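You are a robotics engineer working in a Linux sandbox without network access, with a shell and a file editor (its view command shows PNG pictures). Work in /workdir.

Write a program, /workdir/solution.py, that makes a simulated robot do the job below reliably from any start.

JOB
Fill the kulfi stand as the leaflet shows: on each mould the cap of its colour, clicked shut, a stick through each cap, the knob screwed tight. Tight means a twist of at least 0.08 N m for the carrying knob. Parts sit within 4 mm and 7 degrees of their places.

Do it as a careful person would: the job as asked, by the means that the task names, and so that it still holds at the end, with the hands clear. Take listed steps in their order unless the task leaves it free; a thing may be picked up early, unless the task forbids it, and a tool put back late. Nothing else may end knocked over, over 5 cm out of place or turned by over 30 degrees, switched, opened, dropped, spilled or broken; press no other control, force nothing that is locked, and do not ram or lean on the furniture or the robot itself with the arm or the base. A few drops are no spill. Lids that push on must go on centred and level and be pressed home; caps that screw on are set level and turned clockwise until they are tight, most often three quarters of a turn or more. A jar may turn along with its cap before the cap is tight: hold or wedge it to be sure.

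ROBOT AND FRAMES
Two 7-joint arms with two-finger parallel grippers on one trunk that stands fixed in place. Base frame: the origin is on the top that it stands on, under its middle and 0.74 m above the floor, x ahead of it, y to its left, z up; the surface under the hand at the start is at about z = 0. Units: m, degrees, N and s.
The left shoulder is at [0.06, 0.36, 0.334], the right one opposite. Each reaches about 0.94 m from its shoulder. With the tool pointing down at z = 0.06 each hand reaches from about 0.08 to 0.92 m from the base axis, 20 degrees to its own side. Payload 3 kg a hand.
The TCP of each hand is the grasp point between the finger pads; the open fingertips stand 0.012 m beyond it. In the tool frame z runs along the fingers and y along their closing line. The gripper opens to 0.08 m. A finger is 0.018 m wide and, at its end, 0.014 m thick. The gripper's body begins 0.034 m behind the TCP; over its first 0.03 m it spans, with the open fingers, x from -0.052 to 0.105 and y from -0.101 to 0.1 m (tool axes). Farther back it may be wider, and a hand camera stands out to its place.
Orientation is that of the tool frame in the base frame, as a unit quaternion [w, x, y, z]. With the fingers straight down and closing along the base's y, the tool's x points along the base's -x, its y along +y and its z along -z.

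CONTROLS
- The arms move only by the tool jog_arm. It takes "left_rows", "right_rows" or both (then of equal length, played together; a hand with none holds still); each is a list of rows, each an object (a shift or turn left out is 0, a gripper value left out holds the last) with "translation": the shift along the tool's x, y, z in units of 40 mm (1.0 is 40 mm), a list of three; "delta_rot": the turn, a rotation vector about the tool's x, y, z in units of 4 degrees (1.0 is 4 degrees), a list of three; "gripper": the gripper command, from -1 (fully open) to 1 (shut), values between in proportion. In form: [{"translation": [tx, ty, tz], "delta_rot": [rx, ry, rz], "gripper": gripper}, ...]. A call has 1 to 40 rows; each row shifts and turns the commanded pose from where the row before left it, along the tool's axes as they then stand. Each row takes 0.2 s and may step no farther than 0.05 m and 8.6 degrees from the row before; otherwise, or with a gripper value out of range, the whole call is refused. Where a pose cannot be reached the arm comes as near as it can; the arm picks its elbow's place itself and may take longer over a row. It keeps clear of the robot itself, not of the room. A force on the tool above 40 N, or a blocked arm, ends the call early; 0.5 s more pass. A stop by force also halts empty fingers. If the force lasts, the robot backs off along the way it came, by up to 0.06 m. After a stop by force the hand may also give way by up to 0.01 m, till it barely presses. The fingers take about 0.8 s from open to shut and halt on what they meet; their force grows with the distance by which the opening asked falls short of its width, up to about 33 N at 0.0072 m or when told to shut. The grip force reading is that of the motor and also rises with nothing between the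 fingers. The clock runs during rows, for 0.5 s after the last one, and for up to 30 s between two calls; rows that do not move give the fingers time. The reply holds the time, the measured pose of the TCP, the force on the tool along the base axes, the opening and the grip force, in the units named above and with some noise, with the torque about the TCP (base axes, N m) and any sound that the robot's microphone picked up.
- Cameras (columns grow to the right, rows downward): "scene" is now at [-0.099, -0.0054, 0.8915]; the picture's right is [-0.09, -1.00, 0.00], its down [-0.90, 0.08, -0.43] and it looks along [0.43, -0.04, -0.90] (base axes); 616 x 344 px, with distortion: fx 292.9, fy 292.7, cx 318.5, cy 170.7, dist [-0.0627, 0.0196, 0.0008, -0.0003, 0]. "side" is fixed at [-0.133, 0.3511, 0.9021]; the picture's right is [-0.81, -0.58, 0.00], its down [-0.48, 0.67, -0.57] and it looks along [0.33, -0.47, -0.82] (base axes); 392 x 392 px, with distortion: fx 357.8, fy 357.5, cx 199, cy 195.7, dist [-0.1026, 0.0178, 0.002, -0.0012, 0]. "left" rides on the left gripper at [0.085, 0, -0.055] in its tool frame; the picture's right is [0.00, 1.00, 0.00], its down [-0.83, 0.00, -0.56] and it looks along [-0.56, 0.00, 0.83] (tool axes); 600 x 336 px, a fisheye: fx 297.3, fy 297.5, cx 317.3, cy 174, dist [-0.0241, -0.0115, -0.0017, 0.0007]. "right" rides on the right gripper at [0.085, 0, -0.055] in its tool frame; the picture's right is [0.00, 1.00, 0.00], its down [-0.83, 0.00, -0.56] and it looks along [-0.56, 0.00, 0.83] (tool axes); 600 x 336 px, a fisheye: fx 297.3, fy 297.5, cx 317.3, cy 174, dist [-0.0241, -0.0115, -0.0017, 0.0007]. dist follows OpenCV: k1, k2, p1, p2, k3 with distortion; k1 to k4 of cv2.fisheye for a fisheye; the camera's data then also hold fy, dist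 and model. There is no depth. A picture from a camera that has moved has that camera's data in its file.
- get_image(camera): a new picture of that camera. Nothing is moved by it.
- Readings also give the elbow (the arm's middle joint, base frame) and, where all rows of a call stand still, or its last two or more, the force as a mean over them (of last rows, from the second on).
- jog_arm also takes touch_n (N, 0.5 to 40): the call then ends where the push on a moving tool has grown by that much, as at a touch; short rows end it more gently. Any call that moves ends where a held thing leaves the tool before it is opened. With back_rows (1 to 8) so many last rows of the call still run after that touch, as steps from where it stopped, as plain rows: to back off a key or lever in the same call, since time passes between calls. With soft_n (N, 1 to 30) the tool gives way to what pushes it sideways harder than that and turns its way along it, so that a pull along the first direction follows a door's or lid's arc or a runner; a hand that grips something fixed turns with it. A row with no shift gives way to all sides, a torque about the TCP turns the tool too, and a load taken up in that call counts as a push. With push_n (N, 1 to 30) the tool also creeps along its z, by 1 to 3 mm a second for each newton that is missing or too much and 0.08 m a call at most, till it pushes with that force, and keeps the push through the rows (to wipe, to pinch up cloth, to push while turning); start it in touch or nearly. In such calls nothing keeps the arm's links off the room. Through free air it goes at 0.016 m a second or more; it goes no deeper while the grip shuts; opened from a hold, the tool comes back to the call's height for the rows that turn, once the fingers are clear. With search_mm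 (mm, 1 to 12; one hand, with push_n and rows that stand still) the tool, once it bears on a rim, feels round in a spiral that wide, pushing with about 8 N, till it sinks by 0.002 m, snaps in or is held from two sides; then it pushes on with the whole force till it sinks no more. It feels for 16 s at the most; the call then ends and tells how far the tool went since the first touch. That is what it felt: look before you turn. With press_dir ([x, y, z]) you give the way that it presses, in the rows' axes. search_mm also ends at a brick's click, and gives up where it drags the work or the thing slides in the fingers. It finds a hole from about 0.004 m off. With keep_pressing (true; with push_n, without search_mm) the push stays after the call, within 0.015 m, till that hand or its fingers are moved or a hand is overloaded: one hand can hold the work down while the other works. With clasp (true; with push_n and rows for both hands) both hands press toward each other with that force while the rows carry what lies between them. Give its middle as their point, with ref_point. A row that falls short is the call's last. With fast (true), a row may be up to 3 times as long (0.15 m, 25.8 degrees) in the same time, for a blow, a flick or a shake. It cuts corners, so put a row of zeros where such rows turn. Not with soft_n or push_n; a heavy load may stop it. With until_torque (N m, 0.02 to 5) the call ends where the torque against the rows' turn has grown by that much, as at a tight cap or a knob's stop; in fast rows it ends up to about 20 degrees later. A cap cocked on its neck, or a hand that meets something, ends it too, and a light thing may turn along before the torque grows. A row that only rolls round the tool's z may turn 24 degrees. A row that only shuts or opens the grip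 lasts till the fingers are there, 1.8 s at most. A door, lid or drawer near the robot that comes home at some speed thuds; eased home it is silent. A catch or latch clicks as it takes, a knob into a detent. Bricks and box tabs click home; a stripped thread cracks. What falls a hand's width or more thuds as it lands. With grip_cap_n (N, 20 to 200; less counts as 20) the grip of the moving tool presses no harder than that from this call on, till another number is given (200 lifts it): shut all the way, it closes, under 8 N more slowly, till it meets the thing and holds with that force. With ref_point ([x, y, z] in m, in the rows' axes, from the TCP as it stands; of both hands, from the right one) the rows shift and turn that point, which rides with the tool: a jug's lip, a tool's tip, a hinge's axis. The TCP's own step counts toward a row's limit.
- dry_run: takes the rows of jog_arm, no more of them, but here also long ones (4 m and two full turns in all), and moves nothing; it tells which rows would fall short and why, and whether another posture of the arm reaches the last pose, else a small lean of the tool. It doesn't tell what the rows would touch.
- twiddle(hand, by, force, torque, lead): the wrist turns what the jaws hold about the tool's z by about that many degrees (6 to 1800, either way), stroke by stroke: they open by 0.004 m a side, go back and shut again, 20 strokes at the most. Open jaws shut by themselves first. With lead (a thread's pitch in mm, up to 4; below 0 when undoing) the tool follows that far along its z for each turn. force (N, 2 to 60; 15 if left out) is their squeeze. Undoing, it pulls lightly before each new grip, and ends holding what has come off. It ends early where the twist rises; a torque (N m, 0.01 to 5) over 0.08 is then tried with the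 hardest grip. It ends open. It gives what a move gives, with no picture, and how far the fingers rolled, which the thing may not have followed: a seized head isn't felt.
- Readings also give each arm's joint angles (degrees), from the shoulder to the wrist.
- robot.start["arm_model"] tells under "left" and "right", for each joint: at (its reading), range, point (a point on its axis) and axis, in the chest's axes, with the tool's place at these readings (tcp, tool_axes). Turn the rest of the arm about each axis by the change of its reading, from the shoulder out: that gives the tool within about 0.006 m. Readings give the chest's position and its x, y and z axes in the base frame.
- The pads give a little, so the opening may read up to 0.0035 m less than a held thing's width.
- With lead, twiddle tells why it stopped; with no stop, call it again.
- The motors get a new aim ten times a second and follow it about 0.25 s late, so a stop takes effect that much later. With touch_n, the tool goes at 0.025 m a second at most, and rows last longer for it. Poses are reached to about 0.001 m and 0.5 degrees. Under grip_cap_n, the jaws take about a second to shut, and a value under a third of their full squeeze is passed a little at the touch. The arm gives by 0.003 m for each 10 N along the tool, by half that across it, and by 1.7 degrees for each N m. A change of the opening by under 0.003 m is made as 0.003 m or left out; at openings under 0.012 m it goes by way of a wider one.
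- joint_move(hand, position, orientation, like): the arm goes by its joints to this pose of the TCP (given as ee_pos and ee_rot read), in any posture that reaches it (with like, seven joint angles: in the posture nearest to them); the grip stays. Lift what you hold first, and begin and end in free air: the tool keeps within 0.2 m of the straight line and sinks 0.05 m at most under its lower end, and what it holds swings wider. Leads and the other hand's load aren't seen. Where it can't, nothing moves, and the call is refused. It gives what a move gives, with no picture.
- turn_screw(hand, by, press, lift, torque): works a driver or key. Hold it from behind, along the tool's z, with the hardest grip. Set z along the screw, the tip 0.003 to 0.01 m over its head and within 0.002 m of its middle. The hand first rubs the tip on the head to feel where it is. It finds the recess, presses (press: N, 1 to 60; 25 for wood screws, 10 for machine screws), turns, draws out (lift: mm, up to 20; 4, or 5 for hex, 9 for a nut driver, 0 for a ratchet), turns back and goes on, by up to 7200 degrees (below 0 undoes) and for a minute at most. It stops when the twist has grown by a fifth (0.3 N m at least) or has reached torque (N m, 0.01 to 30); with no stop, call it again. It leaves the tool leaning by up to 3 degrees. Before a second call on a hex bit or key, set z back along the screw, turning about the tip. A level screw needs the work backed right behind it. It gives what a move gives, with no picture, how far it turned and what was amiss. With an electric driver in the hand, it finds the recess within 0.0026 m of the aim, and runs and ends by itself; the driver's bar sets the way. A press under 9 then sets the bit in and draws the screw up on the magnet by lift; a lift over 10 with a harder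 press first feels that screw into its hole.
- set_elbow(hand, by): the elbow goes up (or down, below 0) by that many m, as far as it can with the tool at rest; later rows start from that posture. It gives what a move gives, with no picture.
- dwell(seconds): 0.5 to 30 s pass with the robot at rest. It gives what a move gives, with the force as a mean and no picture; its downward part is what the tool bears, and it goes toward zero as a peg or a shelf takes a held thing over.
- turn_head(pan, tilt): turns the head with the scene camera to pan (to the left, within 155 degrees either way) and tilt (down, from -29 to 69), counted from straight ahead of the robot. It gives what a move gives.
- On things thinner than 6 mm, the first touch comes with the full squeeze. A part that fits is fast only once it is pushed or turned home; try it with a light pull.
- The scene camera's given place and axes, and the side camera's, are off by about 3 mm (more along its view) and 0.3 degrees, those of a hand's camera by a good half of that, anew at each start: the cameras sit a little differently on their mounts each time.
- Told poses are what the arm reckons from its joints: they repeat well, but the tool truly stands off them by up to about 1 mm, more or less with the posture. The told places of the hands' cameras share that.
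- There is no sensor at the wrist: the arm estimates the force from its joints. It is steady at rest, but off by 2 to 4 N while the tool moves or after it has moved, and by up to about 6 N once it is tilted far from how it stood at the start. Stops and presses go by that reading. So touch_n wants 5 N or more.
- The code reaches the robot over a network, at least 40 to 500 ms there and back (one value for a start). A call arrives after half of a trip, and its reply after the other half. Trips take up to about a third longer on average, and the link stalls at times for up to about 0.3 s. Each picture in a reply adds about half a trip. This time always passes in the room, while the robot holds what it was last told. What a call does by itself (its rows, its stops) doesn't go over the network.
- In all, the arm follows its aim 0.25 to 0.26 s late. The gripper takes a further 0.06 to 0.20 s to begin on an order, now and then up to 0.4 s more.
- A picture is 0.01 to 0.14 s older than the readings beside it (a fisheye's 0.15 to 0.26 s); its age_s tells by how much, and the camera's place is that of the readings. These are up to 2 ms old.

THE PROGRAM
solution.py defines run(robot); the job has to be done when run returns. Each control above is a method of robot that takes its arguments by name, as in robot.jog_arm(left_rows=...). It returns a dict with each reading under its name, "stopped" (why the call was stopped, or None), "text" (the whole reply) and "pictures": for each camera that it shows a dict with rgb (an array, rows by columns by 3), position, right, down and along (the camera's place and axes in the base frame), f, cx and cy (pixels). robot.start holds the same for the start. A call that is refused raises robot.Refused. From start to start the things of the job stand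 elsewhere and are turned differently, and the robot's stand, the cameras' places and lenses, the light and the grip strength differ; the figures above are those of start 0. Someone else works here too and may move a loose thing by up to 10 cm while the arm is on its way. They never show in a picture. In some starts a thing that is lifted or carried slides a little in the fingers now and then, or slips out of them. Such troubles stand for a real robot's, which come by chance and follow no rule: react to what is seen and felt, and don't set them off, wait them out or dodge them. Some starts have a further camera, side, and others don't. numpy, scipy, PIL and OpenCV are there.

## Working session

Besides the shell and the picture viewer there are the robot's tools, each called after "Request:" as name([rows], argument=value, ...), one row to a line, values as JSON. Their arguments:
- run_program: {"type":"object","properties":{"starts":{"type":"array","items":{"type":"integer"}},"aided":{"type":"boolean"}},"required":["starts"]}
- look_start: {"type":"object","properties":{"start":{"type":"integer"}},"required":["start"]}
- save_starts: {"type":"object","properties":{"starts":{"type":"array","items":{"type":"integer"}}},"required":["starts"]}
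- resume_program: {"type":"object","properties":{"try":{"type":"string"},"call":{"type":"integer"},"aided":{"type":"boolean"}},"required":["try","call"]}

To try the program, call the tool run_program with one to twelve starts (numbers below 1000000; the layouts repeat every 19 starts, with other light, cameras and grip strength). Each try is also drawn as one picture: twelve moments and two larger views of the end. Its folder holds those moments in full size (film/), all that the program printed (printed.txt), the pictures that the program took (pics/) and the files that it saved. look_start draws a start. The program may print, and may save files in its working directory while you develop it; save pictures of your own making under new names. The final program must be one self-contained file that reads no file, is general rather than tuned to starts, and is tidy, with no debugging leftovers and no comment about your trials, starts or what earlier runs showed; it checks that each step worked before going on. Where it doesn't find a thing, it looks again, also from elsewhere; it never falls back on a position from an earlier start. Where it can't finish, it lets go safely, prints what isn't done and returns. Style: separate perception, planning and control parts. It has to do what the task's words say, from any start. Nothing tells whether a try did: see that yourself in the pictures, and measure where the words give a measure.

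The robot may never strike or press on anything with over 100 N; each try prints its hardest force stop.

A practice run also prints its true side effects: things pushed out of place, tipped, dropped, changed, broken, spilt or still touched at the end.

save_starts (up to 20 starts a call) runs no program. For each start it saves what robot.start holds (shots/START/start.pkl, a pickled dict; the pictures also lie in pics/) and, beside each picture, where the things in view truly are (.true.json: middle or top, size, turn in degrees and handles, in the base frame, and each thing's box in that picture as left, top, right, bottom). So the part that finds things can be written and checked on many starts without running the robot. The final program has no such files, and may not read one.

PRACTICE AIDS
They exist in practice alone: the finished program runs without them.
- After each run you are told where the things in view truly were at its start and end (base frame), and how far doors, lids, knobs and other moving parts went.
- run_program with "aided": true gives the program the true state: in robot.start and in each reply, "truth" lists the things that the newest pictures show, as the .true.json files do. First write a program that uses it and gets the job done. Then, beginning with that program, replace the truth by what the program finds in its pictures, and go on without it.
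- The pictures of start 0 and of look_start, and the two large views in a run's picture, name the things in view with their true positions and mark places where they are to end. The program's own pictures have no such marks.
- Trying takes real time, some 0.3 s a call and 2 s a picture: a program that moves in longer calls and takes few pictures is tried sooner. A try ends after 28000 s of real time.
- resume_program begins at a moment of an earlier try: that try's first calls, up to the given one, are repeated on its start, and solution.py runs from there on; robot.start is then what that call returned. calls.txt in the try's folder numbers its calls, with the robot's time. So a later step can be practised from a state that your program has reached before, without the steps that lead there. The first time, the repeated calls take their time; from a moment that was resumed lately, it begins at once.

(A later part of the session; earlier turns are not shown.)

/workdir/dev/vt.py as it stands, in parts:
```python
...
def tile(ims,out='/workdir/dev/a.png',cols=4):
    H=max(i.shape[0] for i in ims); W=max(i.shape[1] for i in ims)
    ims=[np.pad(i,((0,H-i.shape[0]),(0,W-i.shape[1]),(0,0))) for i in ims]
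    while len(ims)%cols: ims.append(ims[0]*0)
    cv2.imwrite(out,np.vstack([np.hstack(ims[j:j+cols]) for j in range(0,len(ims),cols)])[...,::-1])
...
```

Request:
run_program(starts=[0,1,2,3,5,6,7,8,9,10,11,12], aided=true)

```text
start 0: the program ran to its end; ended at 952 s after 547 calls; force stops 0; side effects: none; picture: runs/021_start0/film.png
truly, at the start (base frame, m): kulfi stand middle [0.342, -0.079, 0.074], turned -169.0 degrees; mango mould middle [0.303, 0.115, 0.048], turned -90.0 degrees; bamboo stick middle [0.426, -0.292, 0.074], turned -83.0 degrees; pista mould middle [0.443, 0.275, 0.048], turned -90.0 degrees; bamboo stick middle [0.432, -0.341, 0.074], turned -83.0 degrees; rose mould middle [0.378, 0.185, 0.048], turned -90.0 degrees; bamboo stick middle [0.439, -0.391, 0.074], turned -83.0 degrees; malai mould middle [0.448, 0.115, 0.048], turned 121.0 degrees; bamboo stick middle [0.445, -0.441, 0.074], turned -83.0 degrees; jamun mould middle [0.164, 0.201, 0.044], turned 107.0 degrees; bamboo stick middle [0.451, -0.49, 0.074], turned -83.0 degrees; yellow mould cap middle [0.337, -0.384, 0.016], turned -83.0 degrees; green mould cap middle [0.248, -0.4, 0.016], turned -83.0 degrees; pink mould cap middle [0.331, -0.299, 0.016], turned -83.0 degrees; white mould cap middle [0.243, -0.315, 0.016], turned -83.0 degrees; purple mould cap middle [0.264, -0.483, 0.016], turned -83.0 degrees
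truly, at the end (base frame, m): kulfi stand middle [0.342, -0.079, 0.074], turned -169.0 degrees; mango mould middle [0.279, -0.071, 0.056], turned -98.0 degrees; bamboo stick middle [0.279, -0.071, 0.086], turned -52.0 degrees; pista mould middle [0.314, -0.137, 0.056], turned -86.0 degrees; bamboo stick middle [0.4, -0.048, 0.086], turned -14.0 degrees; rose mould middle [0.389, -0.123, 0.056], turned -89.0 degrees; bamboo stick middle [0.33, -0.016, 0.086], turned -79.0 degrees; malai mould middle [0.399, -0.048, 0.056], turned 119.0 degrees; bamboo stick middle [0.315, -0.138, 0.086], turned -75.0 degrees; jamun mould middle [0.33, -0.016, 0.056], turned -138.0 degrees; bamboo stick middle [0.389, -0.123, 0.086], turned -88.0 degrees; yellow mould cap middle [0.279, -0.071, 0.102], turned -60.0 degrees; green mould cap middle [0.314, -0.137, 0.102], turned 173.0 degrees; pink mould cap middle [0.389, -0.123, 0.102], turned -66.0 degrees; white mould cap middle [0.399, -0.048, 0.102], turned -114.0 degrees; purple mould cap middle [0.33, -0.016, 0.102], turned -37.0 degrees

start 1: the program ran to its end; ended at 1007 s after 520 calls; force stops 0; side effects: none; picture: runs/021_start1/film.png
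truly, at the start (base frame, m): kulfi stand middle [0.401, 0.002, 0.074], turned -172.0 degrees; mango mould middle [0.303, 0.215, 0.048], turned -90.0 degrees; bamboo stick middle [0.453, -0.205, 0.074], turned -95.0 degrees; pista mould middle [0.443, 0.375, 0.048], turned -90.0 degrees; bamboo stick middle [0.449, -0.255, 0.074], turned -95.0 degrees; rose mould middle [0.378, 0.285, 0.048], turned -90.0 degrees; bamboo stick middle [0.444, -0.305, 0.074], turned -95.0 degrees; malai mould middle [0.401, 0.177, 0.048], turned 103.0 degrees; bamboo stick middle [0.44, -0.355, 0.074], turned -95.0 degrees; jamun mould middle [0.162, 0.248, 0.044], turned -23.0 degrees; bamboo stick middle [0.435, -0.405, 0.074], turned -95.0 degrees; yellow mould cap middle [0.346, -0.276, 0.016], turned -95.0 degrees; green mould cap middle [0.256, -0.274, 0.016], turned -95.0 degrees; pink mould cap middle [0.359, -0.192, 0.016], turned -95.0 degrees; white mould cap middle [0.269, -0.189, 0.016], turned -95.0 degrees; purple mould cap middle [0.254, -0.359, 0.016], turned -95.0 degrees
truly, at the end (base frame, m): kulfi stand middle [0.402, 0.002, 0.074], turned -173.0 degrees; mango mould middle [0.338, 0.014, 0.056], turned -100.0 degrees; bamboo stick middle [0.338, 0.014, 0.086], turned -49.0 degrees; pista mould middle [0.371, -0.055, 0.056], turned -87.0 degrees; bamboo stick middle [0.393, 0.065, 0.086], turned -83.0 degrees; rose mould middle [0.445, -0.045, 0.056], turned -91.0 degrees; bamboo stick middle [0.46, 0.029, 0.086], turned -12.0 degrees; malai mould middle [0.46, 0.029, 0.056], turned 98.0 degrees; bamboo stick middle [0.37, -0.054, 0.086], turned -97.0 degrees; jamun mould middle [0.394, 0.065, 0.056], turned 92.0 degrees; bamboo stick middle [0.446,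 -0.045, 0.086], turned -84.0 degrees; yellow mould cap middle [0.338, 0.014, 0.102], turned -60.0 degrees; green mould cap middle [0.371, -0.055, 0.102], turned 128.0 degrees; pink mould cap middle [0.445, -0.045, 0.102], turned -82.0 degrees; white mould cap middle [0.46, 0.029, 0.102], turned -131.0 degrees; purple mould cap middle [0.394, 0.065, 0.102], turned 32.0 degrees

start 2: the program ran to its end; ended at 1170 s after 676 calls; force stops 0; side effects: none; picture: runs/021_start2/film.png
truly, at the start (base frame, m): kulfi stand middle [0.367, -0.092, 0.074], turned 163.0 degrees; mango mould middle [0.28, 0.112, 0.048], turned -86.0 degrees; bamboo stick middle [0.451, -0.293, 0.074], turned -90.0 degrees; pista mould middle [0.408, 0.282, 0.048], turned -86.0 degrees; bamboo stick middle [0.451, -0.343, 0.074], turned -90.0 degrees; rose mould middle [0.349, 0.187, 0.048], turned -86.0 degrees; bamboo stick middle [0.45, -0.393, 0.074], turned -90.0 degrees; malai mould middle [0.41, 0.126, 0.048], turned -76.0 degrees; bamboo stick middle [0.45, -0.443, 0.074], turned -90.0 degrees; jamun mould middle [0.219, 0.29, 0.048], turned -98.0 degrees; bamboo stick middle [0.45, -0.493, 0.074], turned -90.0 degrees; yellow mould cap middle [0.351, -0.373, 0.016], turned -90.0 degrees; green mould cap middle [0.261, -0.377, 0.016], turned -90.0 degrees; pink mould cap middle [0.356, -0.288, 0.016], turned -90.0 degrees; white mould cap middle [0.266, -0.292, 0.016], turned -90.0 degrees; purple mould cap middle [0.265, -0.462, 0.016], turned -90.0 degrees
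truly, at the end (base frame, m): kulfi stand middle [0.367, -0.093, 0.074], turned 162.0 degrees; mango mould middle [0.316, -0.055, 0.056], turned -106.0 degrees; bamboo stick middle [0.315, -0.055, 0.086], turned -66.0 degrees; pista mould middle [0.316, -0.131, 0.056], turned -80.0 degrees; bamboo stick middle [0.388, -0.153, 0.086], turned -87.0 degrees; rose mould middle [0.387, -0.154, 0.056], turned -84.0 degrees; bamboo stick middle [0.432, -0.092, 0.086], turned -90.0 degrees; malai mould middle [0.431, -0.093, 0.056], turned -73.0 degrees; bamboo stick middle [0.316, -0.131, 0.086], turned -99.0 degrees; jamun mould middle [0.387, -0.032, 0.056], turned -39.0 degrees; bamboo stick middle [0.45, -0.493, 0.074], turned -90.0 degrees; yellow mould cap middle [0.316, -0.055, 0.102], turned -80.0 degrees; green mould cap middle [0.316, -0.131, 0.102], turned 171.0 degrees; pink mould cap middle [0.387, -0.154, 0.102], turned -103.0 degrees; white mould cap middle [0.431, -0.093, 0.102], turned -160.0 degrees; purple mould cap middle [0.396, -0.029, 0.102], turned -6.0 degrees
purple cap: the purple cap is not where it was; looking again
purple cap: the purple cap is not where it was; looking again
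purple cap: the right hand was stopped: stopped in row 20 (right hand): the held thing left the tool; the commanded pose is now the measured one; looking again
purple cap: the cap did not click; looking again
purple cap: the cap is not to be seen on the stand; looking again
purple cap: the cap is not to be seen; looking again
Not done: purple cap (the cap is not to be seen)
Not done: purple stick (its cap is not done)

start 3: the program ran to its end; ended at 929 s after 519 calls; force stops 0; side effects: none; picture: runs/021_start3/film.png
truly, at the start (base frame, m): kulfi stand middle [0.401, -0.057, 0.074], turned -78.0 degrees; mango mould middle [0.288, 0.137, 0.048], turned -87.0 degrees; bamboo stick middle [0.459, -0.258, 0.074], turned -88.0 degrees; pista mould middle [0.419, 0.304, 0.048], turned -87.0 degrees; bamboo stick middle [0.461, -0.308, 0.074], turned -88.0 degrees; rose mould middle [0.359, 0.211, 0.048], turned -87.0 degrees; bamboo stick middle [0.462, -0.358, 0.074], turned -88.0 degrees; malai mould middle [0.425, 0.135, 0.048], turned -46.0 degrees; bamboo stick middle [0.464, -0.408, 0.074], turned -88.0 degrees; jamun mould middle [0.289, 0.252, 0.048], turned -43.0 degrees; bamboo stick middle [0.465, -0.458, 0.074], turned -88.0 degrees; yellow mould cap middle [0.362, -0.341, 0.016], turned -88.0 degrees; green mould cap middle [0.272, -0.349, 0.016], turned -88.0 degrees; pink mould cap middle [0.364, -0.256, 0.016], turned -88.0 degrees; white mould cap middle [0.274, -0.264, 0.016], turned -88.0 degrees; purple mould cap middle [0.279, -0.434, 0.016], turned -88.0 degrees
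truly, at the end (base frame, m): kulfi stand middle [0.401, -0.058, 0.074], turned -78.0 degrees; mango mould middle [0.339, -0.071, 0.056], turned -90.0 degrees; bamboo stick middle [0.339, -0.071, 0.086], turned -33.0 degrees; pista mould middle [0.395, -0.121, 0.056], turned -99.0 degrees; bamboo stick middle [0.461, -0.085, 0.086], turned -52.0 degrees; rose mould middle [0.46, -0.085, 0.056], turned -82.0 degrees; bamboo stick middle [0.369, -0.002, 0.086], turned -93.0 degrees; malai mould middle [0.445, -0.01, 0.056], turned -43.0 degrees; bamboo stick middle [0.395, -0.122, 0.086], turned -81.0 degrees; jamun mould middle [0.37, -0.002, 0.056], turned -91.0 degrees; bamboo stick middle [0.445, -0.01, 0.086], turned 3.0 degrees; yellow mould cap middle [0.339, -0.071, 0.102], turned -99.0 degrees; green mould cap middle [0.395, -0.121, 0.102], turned -155.0 degrees; pink mould cap middle [0.46, -0.085, 0.102], turned -53.0 degrees; white mould cap middle [0.445, -0.01, 0.102], turned -100.0 degrees; purple mould cap middle [0.37, -0.002, 0.102], turned -56.0 degrees

start 5: the program ran to its end; ended at 1046 s after 515 calls; force stops 0; side effects: none; picture: runs/021_start5/film.png
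truly, at the start (base frame, m): kulfi stand middle [0.423, 0.021, 0.074], turned 101.0 degrees; mango mould middle [0.299, 0.209, 0.048], turned -87.0 degrees; bamboo stick middle [0.437, -0.196, 0.074], turned -90.0 degrees; pista mould middle [0.432, 0.375, 0.048], turned -87.0 degrees; bamboo stick middle [0.436, -0.246, 0.074], turned -90.0 degrees; rose mould middle [0.371, 0.282, 0.048], turned -87.0 degrees; bamboo stick middle [0.436, -0.296, 0.074], turned -90.0 degrees; malai mould middle [0.476, 0.178, 0.048], turned -129.0 degrees; bamboo stick middle [0.436, -0.346, 0.074], turned -90.0 degrees; jamun mould middle [0.258, 0.427, 0.048], turned -124.0 degrees; bamboo stick middle [0.436, -0.396, 0.074], turned -90.0 degrees; yellow mould cap middle [0.336, -0.276, 0.016], turned -90.0 degrees; green mould cap middle [0.246, -0.281, 0.016], turned -90.0 degrees; pink mould cap middle [0.342, -0.191, 0.016], turned -90.0 degrees; white mould cap middle [0.252, -0.196, 0.016], turned -90.0 degrees; purple mould cap middle [0.251, -0.366, 0.016], turned -90.0 degrees
truly, at the end (base frame, m): kulfi stand middle [0.423, 0.021, 0.074], turned 101.0 degrees; mango mould middle [0.365, 0.048, 0.056], turned -98.0 degrees; bamboo stick middle [0.365, 0.047, 0.086], turned -70.0 degrees; pista mould middle [0.379, -0.027, 0.056], turned -87.0 degrees; bamboo stick middle [0.455, -0.036, 0.086], turned -92.0 degrees; rose mould middle [0.454, -0.036, 0.056], turned -59.0 degrees; bamboo stick middle [0.431, 0.085, 0.086], turned -67.0 degrees; malai mould middle [0.486, 0.033, 0.056], turned -163.0 degrees; bamboo stick middle [0.379, -0.027, 0.086], turned -104.0 degrees; jamun mould middle [0.431, 0.085, 0.056], turned 7.0 degrees; bamboo stick middle [0.487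, 0.033, 0.086], turned -79.0 degrees; yellow mould cap middle [0.365, 0.048, 0.102], turned -71.0 degrees; green mould cap middle [0.379, -0.027, 0.102], turned 92.0 degrees; pink mould cap middle [0.454, -0.036, 0.102], turned -92.0 degrees; white mould cap middle [0.486, 0.033, 0.102], turned -139.0 degrees; purple mould cap middle [0.431, 0.085, 0.102], turned -53.0 degrees

start 6: the program ran to its end; ended at 978 s after 554 calls; force stops 0; side effects: none; picture: runs/021_start6/film.png
truly, at the start (base frame, m): kulfi stand middle [0.387, 0.016, 0.074], turned 117.0 degrees; mango mould middle [0.303, 0.215, 0.048], turned -90.0 degrees; bamboo stick middle [0.417, -0.196, 0.074], turned -79.0 degrees; pista mould middle [0.443, 0.375, 0.048], turned -90.0 degrees; bamboo stick middle [0.426, -0.245, 0.074], turned -79.0 degrees; rose mould middle [0.378, 0.285, 0.048], turned -90.0 degrees; bamboo stick middle [0.435, -0.294, 0.074], turned -79.0 degrees; malai mould middle [0.403, 0.185, 0.048], turned 91.0 degrees; bamboo stick middle [0.444, -0.343, 0.074], turned -79.0 degrees; jamun mould middle [0.243, 0.376, 0.048], turned -34.0 degrees; bamboo stick middle [0.454, -0.392, 0.074], turned -79.0 degrees; yellow mould cap middle [0.333, -0.293, 0.016], turned -79.0 degrees; green mould cap middle [0.246, -0.314, 0.016], turned -79.0 degrees; pink mould cap middle [0.322, -0.208, 0.016], turned -79.0 degrees; white mould cap middle [0.235, -0.23, 0.016], turned -79.0 degrees; purple mould cap middle [0.266, -0.397, 0.016], turned -79.0 degrees
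truly, at the end (base frame, m): kulfi stand middle [0.387, 0.016, 0.074], turned 117.0 degrees; mango mould middle [0.323, 0.025, 0.056], turned -99.0 degrees; bamboo stick middle [0.324, 0.025, 0.086], turned -46.0 degrees; pista mould middle [0.358, -0.042, 0.056], turned -85.0 degrees; bamboo stick middle [0.377, 0.079, 0.086], turned -81.0 degrees; rose mould middle [0.432, -0.03, 0.056], turned -90.0 degrees; bamboo stick middle [0.445, 0.045, 0.086], turned -12.0 degrees; malai mould middle [0.445, 0.045, 0.056], turned 87.0 degrees; bamboo stick middle [0.358, -0.042, 0.086], turned -72.0 degrees; jamun mould middle [0.377, 0.079, 0.056], turned 67.0 degrees; bamboo stick middle [0.432, -0.03, 0.086], turned -82.0 degrees; yellow mould cap middle [0.323, 0.025, 0.102], turned -58.0 degrees; green mould cap middle [0.358, -0.042, 0.102], turned -154.0 degrees; pink mould cap middle [0.432, -0.03, 0.102], turned -79.0 degrees; white mould cap middle [0.445, 0.045, 0.102], turned -112.0 degrees; purple mould cap middle [0.377, 0.079, 0.102], turned -40.0 degrees
yellow mould: the right hand was stopped: stopped in row 4 (right hand): the held thing left the tool; the commanded pose is now the measured one; looking again

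start 7: the program ran to its end; ended at 1196 s after 669 calls; force stops 2, the hardest at 378 N; side effects: none; picture: runs/021_start7/film.png
truly, at the start (base frame, m): kulfi stand middle [0.341, 0.105, 0.074], turned -25.0 degrees; mango mould middle [0.28, 0.324, 0.048], turned -92.0 degrees; bamboo stick middle [0.436, -0.098, 0.074], turned -91.0 degrees; pista mould middle [0.427, 0.478, 0.048], turned -92.0 degrees; bamboo stick middle [0.435, -0.148, 0.074], turned -91.0 degrees; rose mould middle [0.358, 0.391, 0.048], turned -92.0 degrees; bamboo stick middle [0.434, -0.198, 0.074], turned -91.0 degrees; malai mould middle [0.469, 0.291, 0.048], turned -45.0 degrees; bamboo stick middle [0.432, -0.248, 0.074], turned -91.0 degrees; jamun mould middle [0.324, 0.457, 0.048], turned 138.0 degrees; bamboo stick middle [0.431, -0.298, 0.074], turned -91.0 degrees; yellow mould cap middle [0.334, -0.176, 0.016], turned -91.0 degrees; green mould cap middle [0.244, -0.178, 0.016], turned -91.0 degrees; pink mould cap middle [0.341, -0.091, 0.016], turned -91.0 degrees; white mould cap middle [0.251, -0.093, 0.016], turned -91.0 degrees; purple mould cap middle [0.247, -0.263, 0.016], turned -91.0 degrees
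truly, at the end (base frame, m): kulfi stand middle [0.341, 0.105, 0.074], turned -25.0 degrees; mango mould middle [0.278, 0.113, 0.056], turned -145.0 degrees; bamboo stick middle [0.277, 0.113, 0.086], turned -39.0 degrees; pista mould middle [0.314, 0.047, 0.056], turned -104.0 degrees; bamboo stick middle [0.397, 0.136, 0.086], turned -106.0 degrees; rose mould middle [0.388, 0.061, 0.056], turned -119.0 degrees; bamboo stick middle [0.328, 0.167, 0.086], turned -94.0 degrees; malai mould middle [0.397, 0.136, 0.056], turned -45.0 degrees; bamboo stick middle [0.388, 0.061, 0.086], turned -88.0 degrees; jamun mould middle [0.329, 0.168, 0.056], turned 137.0 degrees; bamboo stick middle [0.313, 0.047, 0.086], turned 20.0 degrees; yellow mould cap middle [0.278, 0.113, 0.102], turned -52.0 degrees; green mould cap middle [0.314, 0.047, 0.102], turned 136.0 degrees; pink mould cap middle [0.388, 0.061, 0.102], turned -74.0 degrees; white mould cap middle [0.397, 0.136, 0.102], turned -122.0 degrees; purple mould cap middle [0.329, 0.168, 0.102], turned -20.0 degrees
green mould: the green mould is not where it was; looking again
green mould: the green mould is not where it was; looking again
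purple mould: the right arm was stopped on its way; looking again
purple mould: the right arm was stopped on its way; looking again
purple mould: the stand is not where it was; looking again

start 8: the program ran to its end; ended at 1543 s after 941 calls; force stops 1, the hardest at 56 N; side effects: none; picture: runs/021_start8/film.png
truly, at the start (base frame, m): kulfi stand middle [0.405, -0.061, 0.074], turned -94.0 degrees; mango mould middle [0.303, 0.165, 0.048], turned -90.0 degrees; bamboo stick middle [0.443, -0.25, 0.074], turned -86.0 degrees; pista mould middle [0.443, 0.325, 0.048], turned -90.0 degrees; bamboo stick middle [0.446, -0.3, 0.074], turned -86.0 degrees; rose mould middle [0.378, 0.235, 0.048], turned -90.0 degrees; bamboo stick middle [0.45, -0.349, 0.074], turned -86.0 degrees; malai mould middle [0.46, 0.137, 0.048], turned 14.0 degrees; bamboo stick middle [0.453, -0.399, 0.074], turned -86.0 degrees; jamun mould middle [0.179, 0.206, 0.044], turned -78.0 degrees; bamboo stick middle [0.457, -0.449, 0.074], turned -86.0 degrees; yellow mould cap middle [0.349, -0.336, 0.016], turned -86.0 degrees; green mould cap middle [0.259, -0.348, 0.016], turned -86.0 degrees; pink mould cap middle [0.348, -0.251, 0.016], turned -86.0 degrees; white mould cap middle [0.258, -0.263, 0.016], turned -86.0 degrees; purple mould cap middle [0.27, -0.432, 0.016], turned -86.0 degrees
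truly, at the end (base frame, m): kulfi stand middle [0.405, -0.061, 0.074], turned -94.0 degrees; mango mould middle [0.341, -0.057, 0.056], turned -94.0 degrees; bamboo stick middle [0.341, -0.057, 0.086], turned -50.0 degrees; pista mould middle [0.381, -0.121, 0.056], turned -83.0 degrees; bamboo stick middle [0.381, -0.122, 0.086], turned -77.0 degrees; rose mould middle [0.348, -0.335, 0.048], turned -78.0 degrees; bamboo stick middle [0.45, -0.349, 0.074], turned -86.0 degrees; malai mould middle [0.46, -0.028, 0.056], turned 16.0 degrees; bamboo stick middle [0.46, -0.027, 0.086], turned -13.0 degrees; jamun mould middle [0.39, 0.002, 0.056], turned 40.0 degrees; bamboo stick middle [0.457, -0.449, 0.074], turned -86.0 degrees; yellow mould cap middle [0.341, -0.057, 0.102], turned -61.0 degrees; green mould cap middle [0.381, -0.121, 0.102], turned -156.0 degrees; pink mould cap middle [0.348, -0.335, 0.094], turned 113.0 degrees; white mould cap middle [0.46, -0.028, 0.102], turned -114.0 degrees; purple mould cap middle [0.27, -0.432, 0.016], turned -86.0 degrees
pink cap: the cap did not go into its place; looking again
pink cap: the cap did not go into its place; looking again
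pink cap: the cap is not to be seen; looking again
pink cap: the cap is not to be seen; looking again
pink cap: the cap is not to be seen; looking again
pink cap: the cap is not to be seen; looking again
white cap: the left hand was stopped: stopped in row 1 (left hand): the force on the tool changed by as much as was asked; the commanded pose now lies on the row's line, as far along as the tool got; looking again
white cap: the left hand was stopped: stopped in row 1 (left hand): the force on the tool changed by as much as was asked; the commanded pose now lies on the row's line, as far along as the tool got; looking again
white cap: the left hand was stopped: stopped in row 1 (left hand): the force on the tool changed by as much as was asked; the commanded pose now lies on the row's line, as far along as the tool got; looking again
purple cap: the left hand fell short of its aim; looking again
purple cap: the purple cap is not where it was; looking again
purple cap: the left hand fell short of its aim; looking again
purple cap: the purple cap is not where it was; looking again
purple cap: the left hand fell short of its aim; looking again
purple cap: the purple cap is not where it was; looking again
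Not done: pink cap (the cap is not to be seen)
Not done: purple cap (the purple cap is not where it was)
Not done: pink stick (its cap is not done)
Not done: purple stick (its cap is not done)

start 9: the program ran to its end; ended at 932 s after 549 calls; force stops 0; side effects: none; picture: runs/021_start9/film.png
truly, at the start (base frame, m): kulfi stand middle [0.421, 0.008, 0.074], turned -83.0 degrees; mango mould middle [0.296, 0.194, 0.048], turned -87.0 degrees; bamboo stick middle [0.414, -0.183, 0.074], turned -83.0 degrees; pista mould middle [0.428, 0.361, 0.048], turned -87.0 degrees; bamboo stick middle [0.419, -0.232, 0.074], turned -83.0 degrees; rose mould middle [0.367, 0.267, 0.048], turned -87.0 degrees; bamboo stick middle [0.425, -0.282, 0.074], turned -83.0 degrees; malai mould middle [0.461, 0.167, 0.048], turned 63.0 degrees; bamboo stick middle [0.431, -0.332, 0.074], turned -83.0 degrees; jamun mould middle [0.241, 0.344, 0.048], turned 160.0 degrees; bamboo stick middle [0.436, -0.381, 0.074], turned -83.0 degrees; yellow mould cap middle [0.323, -0.273, 0.016], turned -83.0 degrees; green mould cap middle [0.235, -0.289, 0.016], turned -83.0 degrees; pink mould cap middle [0.319, -0.188, 0.016], turned -83.0 degrees; white mould cap middle [0.23, -0.204, 0.016], turned -83.0 degrees; purple mould cap middle [0.249, -0.373, 0.016], turned -83.0 degrees
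truly, at the end (base frame, m): kulfi stand middle [0.421, 0.007, 0.074], turned -83.0 degrees; mango mould middle [0.357, -0.001, 0.056], turned -80.0 degrees; bamboo stick middle [0.357, 0.0, 0.086], turned -35.0 degrees; pista mould middle [0.41, -0.056, 0.056], turned -115.0 degrees; bamboo stick middle [0.468, 0.051, 0.086], turned 0.0 degrees; rose mould middle [0.478, -0.023, 0.056], turned -116.0 degrees; bamboo stick middle [0.393, 0.065, 0.086], turned -73.0 degrees; malai mould middle [0.468, 0.051, 0.056], turned 62.0 degrees; bamboo stick middle [0.41, -0.056, 0.086], turned -84.0 degrees; jamun mould middle [0.393, 0.066, 0.056], turned -127.0 degrees; bamboo stick middle [0.478, -0.024, 0.086], turned -73.0 degrees; yellow mould cap middle [0.357, -0.001, 0.102], turned -46.0 degrees; green mould cap middle [0.41, -0.056, 0.102], turned 131.0 degrees; pink mould cap middle [0.478, -0.023, 0.102], turned -52.0 degrees; white mould cap middle [0.468, 0.051, 0.102], turned -99.0 degrees; purple mould cap middle [0.393, 0.066, 0.102], turned -13.0 degrees

start 10: the program ran to its end; ended at 150 s after 96 calls; force stops 2, the hardest at 446 N; side effects: none; picture: runs/021_start10/film.png
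truly, at the start (base frame, m): kulfi stand middle [0.34, 0.108, 0.074], turned -16.0 degrees; mango mould middle [0.253, 0.315, 0.048], turned -90.0 degrees; bamboo stick middle [0.405, -0.086, 0.074], turned -89.0 degrees; pista mould middle [0.393, 0.475, 0.048], turned -90.0 degrees; bamboo stick middle [0.406, -0.136, 0.074], turned -89.0 degrees; rose mould middle [0.328, 0.385, 0.048], turned -90.0 degrees; bamboo stick middle [0.407, -0.186, 0.074], turned -89.0 degrees; malai mould middle [0.451, 0.319, 0.048], turned -77.0 degrees; bamboo stick middle [0.408, -0.236, 0.074], turned -89.0 degrees; jamun mould middle [0.271, 0.413, 0.048], turned 95.0 degrees; bamboo stick middle [0.409, -0.286, 0.074], turned -89.0 degrees; yellow mould cap middle [0.306, -0.168, 0.016], turned -89.0 degrees; green mould cap middle [0.217, -0.175, 0.016], turned -89.0 degrees; pink mould cap middle [0.31, -0.083, 0.016], turned -89.0 degrees; white mould cap middle [0.22, -0.09, 0.016], turned -89.0 degrees; purple mould cap middle [0.223, -0.259, 0.016], turned -89.0 degrees
truly, at the end (base frame, m): kulfi stand middle [0.34, 0.108, 0.074], turned -16.0 degrees; mango mould middle [0.275, 0.106, 0.056], turned 62.0 degrees; bamboo stick middle [0.405, -0.086, 0.074], turned -89.0 degrees; pista mould middle [0.322, 0.046, 0.056], turned -103.0 degrees; bamboo stick middle [0.406, -0.136, 0.074], turned -89.0 degrees; rose mould middle [0.328, 0.385, 0.048], turned -90.0 degrees; bamboo stick middle [0.407, -0.186, 0.074], turned -89.0 degrees; malai mould middle [0.451, 0.319, 0.048], turned -77.0 degrees; bamboo stick middle [0.408, -0.236, 0.074], turned -89.0 degrees; jamun mould middle [0.271, 0.413, 0.048], turned 95.0 degrees; bamboo stick middle [0.409, -0.286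, 0.074], turned -89.0 degrees; yellow mould cap middle [0.306, -0.168, 0.016], turned -89.0 degrees; green mould cap middle [0.217, -0.175, 0.016], turned -89.0 degrees; pink mould cap middle [0.31, -0.083, 0.016], turned -89.0 degrees; white mould cap middle [0.22, -0.09, 0.016], turned -89.0 degrees; purple mould cap middle [0.223, -0.259, 0.016], turned -89.0 degrees
pink mould: the right arm was stopped on its way; looking again
Stopped: the right arm was stopped on its way
Not done: pink mould (the right arm was stopped on its way)
Not done: white mould (not reached)
Not done: purple mould (not reached)
Not done: yellow cap (not reached)
Not done: green cap (not reached)
Not done: pink cap (not reached)
Not done: white cap (not reached)
Not done: purple cap (not reached)
Not done: black knob (not reached)
Not done: yellow stick (not reached)
Not done: green stick (not reached)
Not done: pink stick (not reached)
Not done: white stick (not reached)
Not done: purple stick (not reached)

start 11: the program ran to its end; ended at 1173 s after 594 calls; force stops 0; side effects: none; picture: runs/021_start11/film.png
truly, at the start (base frame, m): kulfi stand middle [0.392, 0.026, 0.074], turned 103.0 degrees; mango mould middle [0.303, 0.215, 0.048], turned -90.0 degrees; bamboo stick middle [0.427, -0.18, 0.074], turned -87.0 degrees; pista mould middle [0.443, 0.375, 0.048], turned -90.0 degrees; bamboo stick middle [0.429, -0.23, 0.074], turned -87.0 degrees; rose mould middle [0.378, 0.285, 0.048], turned -90.0 degrees; bamboo stick middle [0.432, -0.28, 0.074], turned -87.0 degrees; malai mould middle [0.447, 0.222, 0.048], turned 71.0 degrees; bamboo stick middle [0.435, -0.33, 0.074], turned -87.0 degrees; jamun mould middle [0.246, 0.353, 0.048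], turned -174.0 degrees; bamboo stick middle [0.438, -0.38, 0.074], turned -87.0 degrees; yellow mould cap middle [0.331, -0.266, 0.016], turned -87.0 degrees; green mould cap middle [0.242, -0.276, 0.016], turned -87.0 degrees; pink mould cap middle [0.332, -0.18, 0.016], turned -87.0 degrees; white mould cap middle [0.242, -0.19, 0.016], turned -87.0 degrees; purple mould cap middle [0.251, -0.36, 0.016], turned -87.0 degrees
truly, at the end (base frame, m): kulfi stand middle [0.392, 0.026, 0.074], turned 103.0 degrees; mango mould middle [0.333, 0.051, 0.056], turned -98.0 degrees; bamboo stick middle [0.351, -0.023, 0.086], turned 3.0 degrees; pista mould middle [0.351, -0.022, 0.056], turned -85.0 degrees; bamboo stick middle [0.456, 0.039, 0.086], turned -33.0 degrees; rose mould middle [0.425, -0.03, 0.056], turned -89.0 degrees; bamboo stick middle [0.399, 0.09, 0.086], turned -66.0 degrees; malai mould middle [0.455, 0.04, 0.056], turned 69.0 degrees; bamboo stick middle [0.426, -0.03, 0.086], turned -84.0 degrees; jamun mould middle [0.398, 0.089, 0.056], turned -86.0 degrees; bamboo stick middle [0.438, -0.38, 0.074], turned -87.0 degrees; yellow mould cap middle [0.375, -0.322, 0.016], turned -88.0 degrees; green mould cap middle [0.351, -0.022, 0.102], turned 94.0 degrees; pink mould cap middle [0.425, -0.03, 0.102], turned -86.0 degrees; white mould cap middle [0.455, 0.04, 0.102], turned -134.0 degrees; purple mould cap middle [0.398, 0.089, 0.102], turned -49.0 degrees
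yellow cap: the yellow cap is not where it was; looking again
yellow cap: there is no way to take the yellow cap; looking again
yellow cap: there is no way to take the yellow cap; looking again
yellow cap: there is no way to take the yellow cap; looking again
yellow cap: there is no way to take the yellow cap; looking again
yellow cap: there is no way to take the yellow cap; looking again
Not done: yellow cap (there is no way to take the yellow cap)
Not done: yellow stick (its cap is not done)

start 12: the program ran to its end; ended at 1119 s after 649 calls; force stops 0; side effects: none; picture: runs/021_start12/film.png
truly, at the start (base frame, m): kulfi stand middle [0.34, 0.064, 0.074], turned -70.0 degrees; mango mould middle [0.303, 0.265, 0.048], turned -90.0 degrees; bamboo stick middle [0.423, -0.142, 0.074], turned -91.0 degrees; pista mould middle [0.443, 0.425, 0.048], turned -90.0 degrees; bamboo stick middle [0.422, -0.192, 0.074], turned -91.0 degrees; rose mould middle [0.378, 0.335, 0.048], turned -90.0 degrees; bamboo stick middle [0.422, -0.242, 0.074], turned -91.0 degrees; malai mould middle [0.463, 0.255, 0.048], turned -90.0 degrees; bamboo stick middle [0.421, -0.292, 0.074], turned -91.0 degrees; jamun mould middle [0.321, 0.473, 0.048], turned -13.0 degrees; bamboo stick middle [0.421, -0.342, 0.074], turned -91.0 degrees; yellow mould cap middle [0.322, -0.221, 0.016], turned -91.0 degrees; green mould cap middle [0.232, -0.225, 0.016], turned -91.0 degrees; pink mould cap middle [0.328, -0.136, 0.016], turned -91.0 degrees; white mould cap middle [0.238, -0.14, 0.016], turned -91.0 degrees; purple mould cap middle [0.236, -0.31, 0.016], turned -91.0 degrees
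truly, at the end (base frame, m): kulfi stand middle [0.341, 0.063, 0.074], turned -70.0 degrees; mango mould middle [0.28, 0.041, 0.056], turned -99.0 degrees; bamboo stick middle [0.343, -0.002, 0.086], turned -88.0 degrees; pista mould middle [0.343, -0.001, 0.056], turned 165.0 degrees; bamboo stick middle [0.377, 0.117, 0.086], turned -94.0 degrees; rose mould middle [0.402, 0.046, 0.056], turned -92.0 degrees; bamboo stick middle [0.422, -0.242, 0.074], turned -91.0 degrees; malai mould middle [0.376, 0.117, 0.056], turned -78.0 degrees; bamboo stick middle [0.403, 0.045, 0.086], turned -47.0 degrees; jamun mould middle [0.301, 0.113, 0.056], turned -152.0 degrees; bamboo stick middle [0.3, 0.113, 0.086], turned -85.0 degrees; yellow mould cap middle [0.375, -0.196, 0.016], turned -91.0 degrees; green mould cap middle [0.343, -0.001, 0.103], turned 152.0 degrees; pink mould cap middle [0.402, 0.046, 0.102], turned -46.0 degrees; white mould cap middle [0.376, 0.117, 0.102], turned -94.0 degrees; purple mould cap middle [0.301, 0.113, 0.102], turned -7.0 degrees
yellow cap: the yellow cap is not where it was; looking again
yellow cap: the yellow cap is not where it was; looking again
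yellow cap: the yellow cap is not where it was; looking again
yellow cap: the yellow cap is not where it was; looking again
yellow cap: the yellow cap is not where it was; looking again
yellow cap: the yellow cap is not where it was; looking again
Not done: yellow cap (the yellow cap is not where it was)
Not done: yellow stick (its cap is not done)
```

```bash
cd /workdir; python3 dev/sum.py 021 | cut -c1-170 | grep -v "Not done"
```

```text
021_start0 t952 real 1118 cpu 84 conf {'mould': 0.36, 'cap': 0.47, 'knob': 0.47, 'stick': 0.46} search 
      yellow-mould@39: SLID mould by [-2.7 0.1 3. ] turn 0.6 
      green-mould@67: SLID mould by [-3. 0. 3.7] turn 0.0 
      purple-mould@161: SLID mould by [-1.3 -0.3 2.6] turn 0.7 
      yellow-cap@197: SLID cap by [-2.8 0.1 1.6] turn 0.5 
      white-cap@295: SLID cap by [-3.6 0.1 1.9] turn 1.3 
      purple-cap@350: SLID cap by [-2.2 -0. 2.4] turn 0.6 
021_start1 t1006 real 1167 cpu 65 conf {'mould': 0.46, 'cap': 0.4, 'knob': 0.44, 'stick': 0.41} search pu-mould
021_start2 t1170 real 1403 cpu 120 conf {'mould': 0.44, 'cap': 0.13, 'knob': 0.43, 'stick': 0.4} search wh-mould pu-mould
      purple-cap@334: the purple cap is not where it was
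      purple-cap@366: the purple cap is not where it was
      purple-cap@402: thud
      purple-cap@402: the right hand was stopped: stopped in row 20 (right hand): the held thing left the too
      purple-cap@460: the cap did not click
      purple-cap@487: the cap is not to be seen on the stand
      purple-cap@510: the cap is not to be seen
021_start3 t929 real 1106 cpu 70 conf {'mould': 0.37, 'cap': 0.45, 'knob': 0.43, 'stick': 0.43} search bl-knob
      green-mould@67: SLID mould by [-2.5 -0.7 1.6] turn 0.9 
      purple-mould@151: SLID mould by [-2.7 -0. 2.2] turn 0.0 
021_start5 t1045 real 1197 cpu 65 conf {'mould': 0.39, 'cap': 0.4, 'knob': 0.43, 'stick': 0.41} search 
      purple-mould@159: SLID mould by [-4. 0.2 3.3] turn 0.0 
021_start6 t977 real 1172 cpu 73 conf {'mould': 0.43, 'cap': 0.36, 'knob': 0.41, 'stick': 0.36} search pu-mould bl-knob wh-stick
      yellow-mould@37: the right hand was stopped: stopped in row 4 (right hand): the held thing left the tool
021_start7 t1196 real 1406 cpu 118 conf {'mould': 0.33, 'cap': 0.39, 'knob': 0.43, 'stick': 0.41} search bl-knob
      green-mould@67: the green mould is not where it was
      green-mould@100: the green mould is not where it was
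      purple-mould@218: the right arm was stopped on its way
      purple-mould@242: the right arm was stopped on its way
      purple-mould@277: the stand is not where it was
      purple-mould@324: SLID mould by [-2.7 -0.4 2. ] turn 0.7 
021_start8 t1543 real 1711 cpu 197 conf {'mould': 0.35, 'cap': 0.43, 'knob': 0.44, 'stick': 0.36} search bl-knob
      green-cap@221: SLID cap by [-2.1 0. 2.3] turn 0.4 
      pink-cap@275: SLID cap by [ 0.4 -0. 0. ] turn 4.3 
      pink-cap@287: the cap did not go into its place
      pink-cap@334: SLID cap by [-3.3 0. 2. ] turn 1.1 
      pink-cap@370: the cap did not go into its place
      pink-cap@376: the left hand was stopped: stopped in row 1 (left hand): the force on the tool passed i
      pink-cap@397: the cap is not to be seen
      pink-cap@417: the cap is not to be seen
      pink-cap@437: the cap is not to be seen
      pink-cap@457: the cap is not to be seen
      white-cap@493: the left hand was stopped: stopped in row 1 (left hand): the force on the tool changed 
      white-cap@530: the left hand was stopped: stopped in row 1 (left hand): the force on the tool changed 
      white-cap@566: the left hand was stopped: stopped in row 1 (left hand): the force on the tool changed 
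      white-cap@606: SLID cap by [-2.8 0.1 2.1] turn 0.0 
      purple-cap@633: the left hand fell short of its aim
      purple-cap@665: the purple cap is not where it was
      purple-cap@700: the left hand fell short of its aim
      purple-cap@732: the purple cap is not where it was
      purple-cap@767: the left hand fell short of its aim
      purple-cap@798: the purple cap is not where it was
021_start9 t932 real 1110 cpu 67 conf {'mould': 0.4, 'cap': 0.39, 'knob': 0.48, 'stick': 0.48} search bl-knob
      purple-cap@356: SLID cap by [-2.6 -0. 2.2] turn 0.0 
021_start10 t149 real 177 cpu 16 conf {'mould': 0.37} search 
      pink-mould@94: the right arm was stopped on its way
      pink-mould@95: the right arm was stopped on its way
   >> Stopped: the right arm was stopped on its way
021_start11 t1172 real 1294 cpu 110 conf {'mould': 0.43, 'cap': 0.42, 'knob': 0.42, 'stick': 0.49} search 
      purple-mould@165: SLID mould by [-1.8 0.1 2.3] turn 0.0 
      yellow-cap@191: the yellow cap is not where it was
      yellow-cap@213: there is no way to take the yellow cap
      yellow-cap@233: there is no way to take the yellow cap
      yellow-cap@253: there is no way to take the yellow cap
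      yellow-cap@273: there is no way to take the yellow cap
      yellow-cap@293: there is no way to take the yellow cap
021_start12 t1119 real 1311 cpu 111 conf {'mould': 0.42, 'cap': 0.46, 'knob': 0.43, 'stick': 0.47} search ye-mould bl-knob
      yellow-cap@196: the yellow cap is not where it was
      yellow-cap@227: the yellow cap is not where it was
      yellow-cap@257: the yellow cap is not where it was
      yellow-cap@287: the yellow cap is not where it was
      yellow-cap@317: the yellow cap is not where it was
      yellow-cap@347: the yellow cap is not where it was
```

```bash
cd /workdir; sed -n '/== pink-mould/,$p' runs/021_start10/trace.txt | cut -c1-330 | head -30; echo; sed -n '/== purple-mould/,$p' runs/021_start7/trace.txt | grep -B3 -A1 "stopped" | cut -c1-330 | head -14
```

```text
== pink-mould
91 t140.3 l jog t_rows=3 [0.3211 0.0438 0.3104] [62.1 -0.3] F[ 0.5  0.9 -1.4] w0.064 q[43,-22,7,145,3,58,110]  
92 t144.7 l joi  [0.326 0.526 0.442] [-18.8 -14.6] F[ 2.1 -0.1 -0.8] w0.064 q[13,-50,-46,135,2,93,-32] 0.4 
93 t146.2 l joi  [0.2095 0.7932 0.3857] [18.3 -8. ] F[ 1.5  0.4 -0.9] w0.064 q[0,-24,-70,118,1,85,-46] 0.8 
94 t148.0 r joi  [ 0.4844 -0.5742  0.4063] [41.  -1.6] F[-6.3 -2.7  1.3] w0.0644 q[22,-8,-49,112,2,89,-67] 6.0 ['stops so far: 1,the hardest at 446 N','stopped (right hand): the force on the tool passed its limit at 446 N (the readings are from after the stop); the commanded pose is now the measured one']
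!! the right arm was stopped on its way
95 t149.3 r joi  [ 0.4899 -0.5551  0.4046] [36.6 -2.9] F[-1.7  0.7  1.1] w0.0644 q[22,-11,-47,114,3,86,-60] 87.7 ['stops so far: 2,the hardest at 446 N','stopped (right hand): the force on the tool passed its limit at 40 N (the readings are from after the stop); the commanded pose is now the measured one']
!! the right arm was stopped on its way
real 177 cpu 16

215 t328.5 l joi  [0.319  0.5373 0.4394] [-52.5 -31.9] F[ 0.3 -1.7  0.3] w0.0638 q[10,-49,-46,135,3,93,-68] 0.7 
216 t330.1 l joi  [0.2088 0.7926 0.3854] [18.4 -7.9] F[ 1.8 -0.5 -1.9] w0.0638 q[0,-25,-70,118,0,85,-45] 0.4 
217 t332.1 r joi  [ 0.5668 -0.5817  0.4429] [10.9 -6.6] F[-1.1 -0.5 -0.3] w0.0642 q[13,-6,-36,109,0,70,-34] 0.3 
218 t333.2 r joi  [ 0.5932 -0.5432  0.4403] [13.2 -7.3] F[ 0.1 -1.1  0.6] w0.0642 q[15,-5,-34,109,1,69,-32] 31.1 ['stops so far: 1,the hardest at 120 N','stopped (right hand): the force on the tool passed its limit at 120 N (the readings are from after the stop); the commanded pose is now the measured one']
!! the right arm was stopped on its way
219 t336.4 r joi  [ 0.3903 -0.0697  0.3494] [-0.  29.1] F[ 1.7 -0.1  0.1] w0.0642 q[36,-5,-2,120,16,90,31] 1.6 ['stops so far: 1,the hardest at 120 N']
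--
239 t375.0 l joi  [0.3627 0.4547 0.5637] [-16.4 -22.2] F[ 1.6 -0.3 -1.8] w0.0638 q[10,-48,-32,127,20,93,-21] 0.6 ['stops so far: 1,the hardest at 120 N']
240 t377.6 l joi  [0.2107 0.7922 0.3851] [18.4 -8. ] F[ 2.5  0.1 -1.1] w0.0638 q[-1,-24,-69,118,0,85,-45] 0.7 ['stops so far: 1,the hardest at 120 N']
241 t380.4 r joi  [ 0.5643 -0.5843  0.4446] [10.6 -7.1] F[-0.4 -0.8  0.7] w0.0642 q[13,-7,-37,110,0,70,-34] 0.5 ['stops so far: 1,the hardest at 120 N']
242 t381.6 r joi  [ 0.5925 -0.5438  0.4432] [13.6 -7.5] F[-0.8 -0.5  0.1] w0.0642 q[15,-5,-34,109,1,69,-33] 31.3 ['stops so far: 2,the hardest at 378 N','stopped (right hand): the force on the tool passed its limit at 378 N (the readings are from after the stop); the commanded pose is now the measured one']
!! the right arm was stopped on its way
243 t384.6 r joi  [ 0.3506 -0.1203  0.32  ] [-0.1 29. ] F[-0.6  0.3 -0.4] w0.0642 q[34,-14,-2,134,15,85,27] 1.6 ['stops so far: 2,the hardest at 378 N']
--
```

View /workdir/runs/021_start10/film.png

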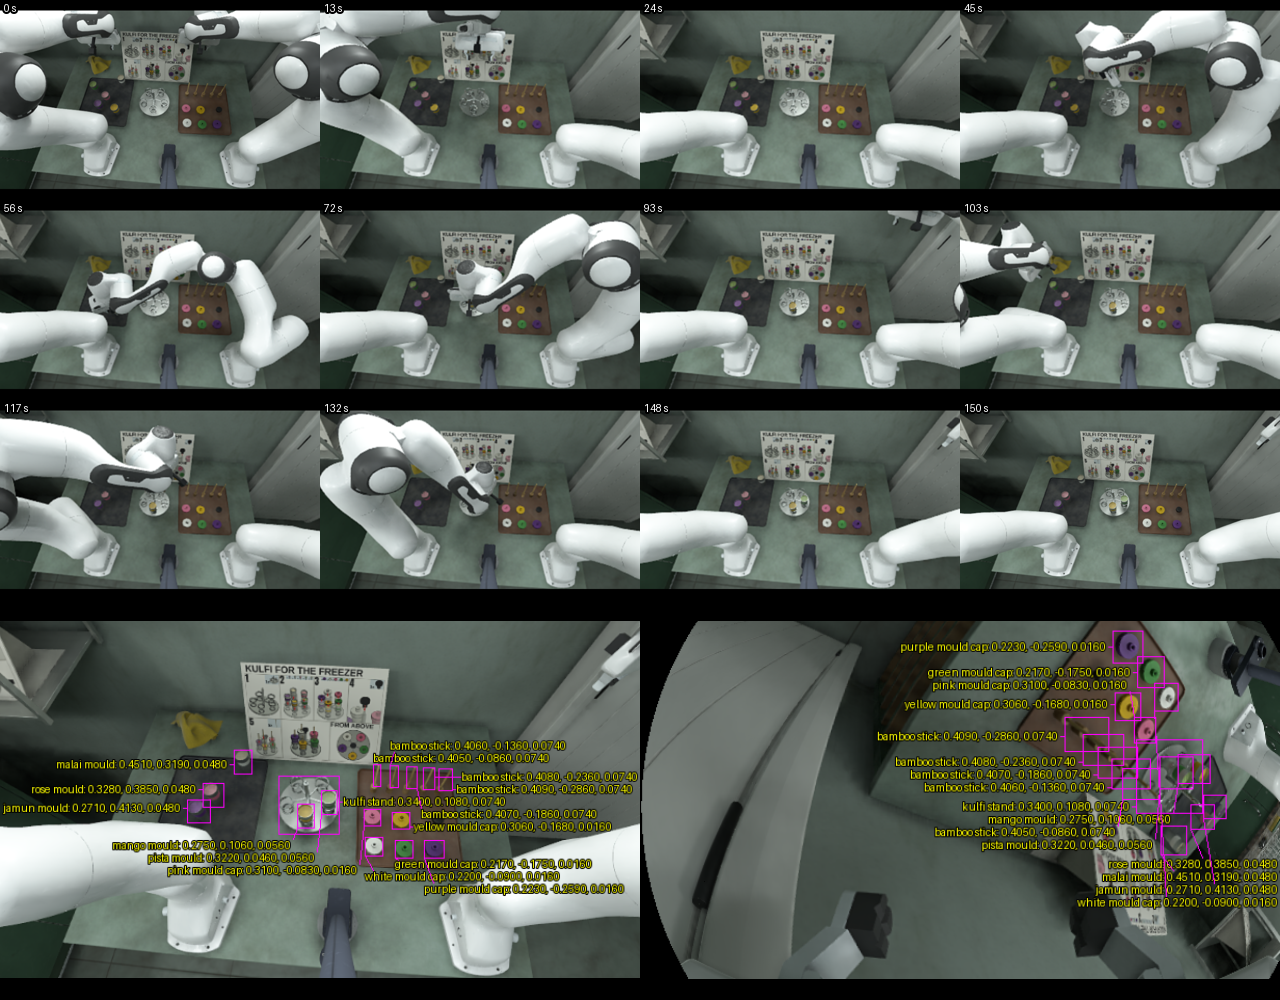

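```bash
cd /workdir; python3 - <<'E'
import pickle,numpy as np,cv2,sys
sys.path.insert(0,'dev')
from vt import tile
ims=[]
for s in (10,2):
    S=pickle.load(open(f'shots/{s}/start.pkl','rb')); p=S['pictures']['scene']
    print(s,{k:(np.round(v,3) if k!='rgb' and not isinstance(v,str) else '') for k,v in p.items()}, S['head pan, tilt'])
    im=(255*(np.asarray(p['rgb'])/255.)**0.6).astype(np.uint8); ims.append(cv2.resize(im,None,fx=2,fy=2,interpolation=cv2.INTER_CUBIC))
tile(ims,cols=1)
E
cat dev/cam.py | head -60
```

```text
10 {'position': array([-0.096,  0.005,  0.894]), 'right': array([ 0.075, -0.997,  0.   ]), 'down': array([-0.884, -0.066, -0.463]), 'along': array([ 0.462,  0.035, -0.886]), 'f': np.float64(315.6), 'cx': np.float64(318.5), 'cy': np.float64(170.7), 'fy': np.float64(315.3), 'dist': array([-0.063,  0.02 ,  0.001, -0.   ,  0.   ]), 'model': '', 'age_s': np.float64(0.092), 'rgb': ''} [4.3, 62.4]
2 {'position': array([-0.093, -0.006,  0.897]), 'right': array([-0.09 , -0.996,  0.   ]), 'down': array([-0.859,  0.078, -0.506]), 'along': array([ 0.504, -0.046, -0.862]), 'f': np.float64(266.0), 'cx': np.float64(318.5), 'cy': np.float64(170.7), 'fy': np.float64(265.8), 'dist': array([-0.063,  0.02 ,  0.001, -0.   ,  0.   ]), 'model': '', 'age_s': np.float64(0.031), 'rgb': ''} [-5.2, 59.6]
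import numpy as np, cv2, pickle
class View:
    def __init__(s,p):
        s.rgb=np.asarray(p['rgb']); s.pos=np.array(p['position'],float); s.R=np.array([p['right'],p['down'],p['along']],float)
        s.f=np.array([p['f'],p.get('fy',p['f'])]); s.c=np.array([p['cx'],p['cy']]); s.k=np.array(p['dist']); s.fish=p['model']=='fisheye'
    def project(s,P):
        C=(np.asarray(P,float)-s.pos)@s.R.T
        if s.fish:
            r=np.hypot(C[...,0],C[...,1])+1e-12; t=np.arctan2(r,C[...,2]); t2=t*t; k=s.k
            d=t*(1+t2*(k[0]+t2*(k[1]+t2*(k[2]+t2*k[3]))))
            return C[...,:2]*(d/r)[...,None]*s.f+s.c
        x,y=C[...,0]/C[...,2],C[...,1]/C[...,2]; r2=x*x+y*y; k1,k2,p1,p2,k3=s.k; g=1+r2*(k1+r2*(k2+r2*k3))
        return np.stack([x*g+2*p1*x*y+p2*(r2+2*x*x),y*g+p1*(r2+2*y*y)+2*p2*x*y],-1)*s.f+s.c
    def sample(s,P):
        uv=s.project(P).astype(np.float32); return cv2.remap(s.rgb,uv[...,0],uv[...,1],cv2.INTER_CUBIC)
def grid(im,xs,ys,step=10):
    im=im.copy()
    for a,ax in((xs,0),(ys,1)):
        mm=a*1000
        for v in range(int(np.ceil(mm.min()/step))*step,int(mm.max())+1,step):
            i=int(np.argmin(abs(mm-v)))
            if ax==0: im[::3,i]=(255,0,0); cv2.putText(im,str(v),(i+2,12),0,0.4,(255,255,0),1)
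            else: im[i,::3]=(255,0,0); cv2.putText(im,str(v),(2,i-2),0,0.4,(255,255,0),1)
    return im
def side(v,c,w,z0,z1,res):
    d=np.array(c)-v.pos[:2]; d/=np.linalg.norm(d); t=np.array([d[1],-d[0]])
    xs=np.arange(-w,w,res); zs=np.arange(z1,z0,-res); X,Z=np.meshgrid(xs,zs)
    return grid(v.sample(np.stack([c[0]+X*t[0],c[1]+X*t[1],Z],-1)),xs,zs)
def top(v,c,w,z,res):
    xs=np.arange(w,-w,-res); Y,X=np.meshgrid(xs,xs)
    return grid(v.sample(np.stack([c[0]+X,c[1]+Y,0*X+z],-1)),xs,xs)
def tile(ims,out,cols):
    H=max(i.shape[0] for i in ims); W=max(i.shape[1] for i in ims)
    ims=[np.pad(i,((0,H-i.shape[0]),(0,W-i.shape[1]),(0,0))) for i in ims]
    while len(ims)%cols: ims.append(ims[0]*0)
    cv2.imwrite(out,np.vstack([np.hstack(ims[j:j+cols]) for j in range(0,len(ims),cols)])[...,::-1])
```

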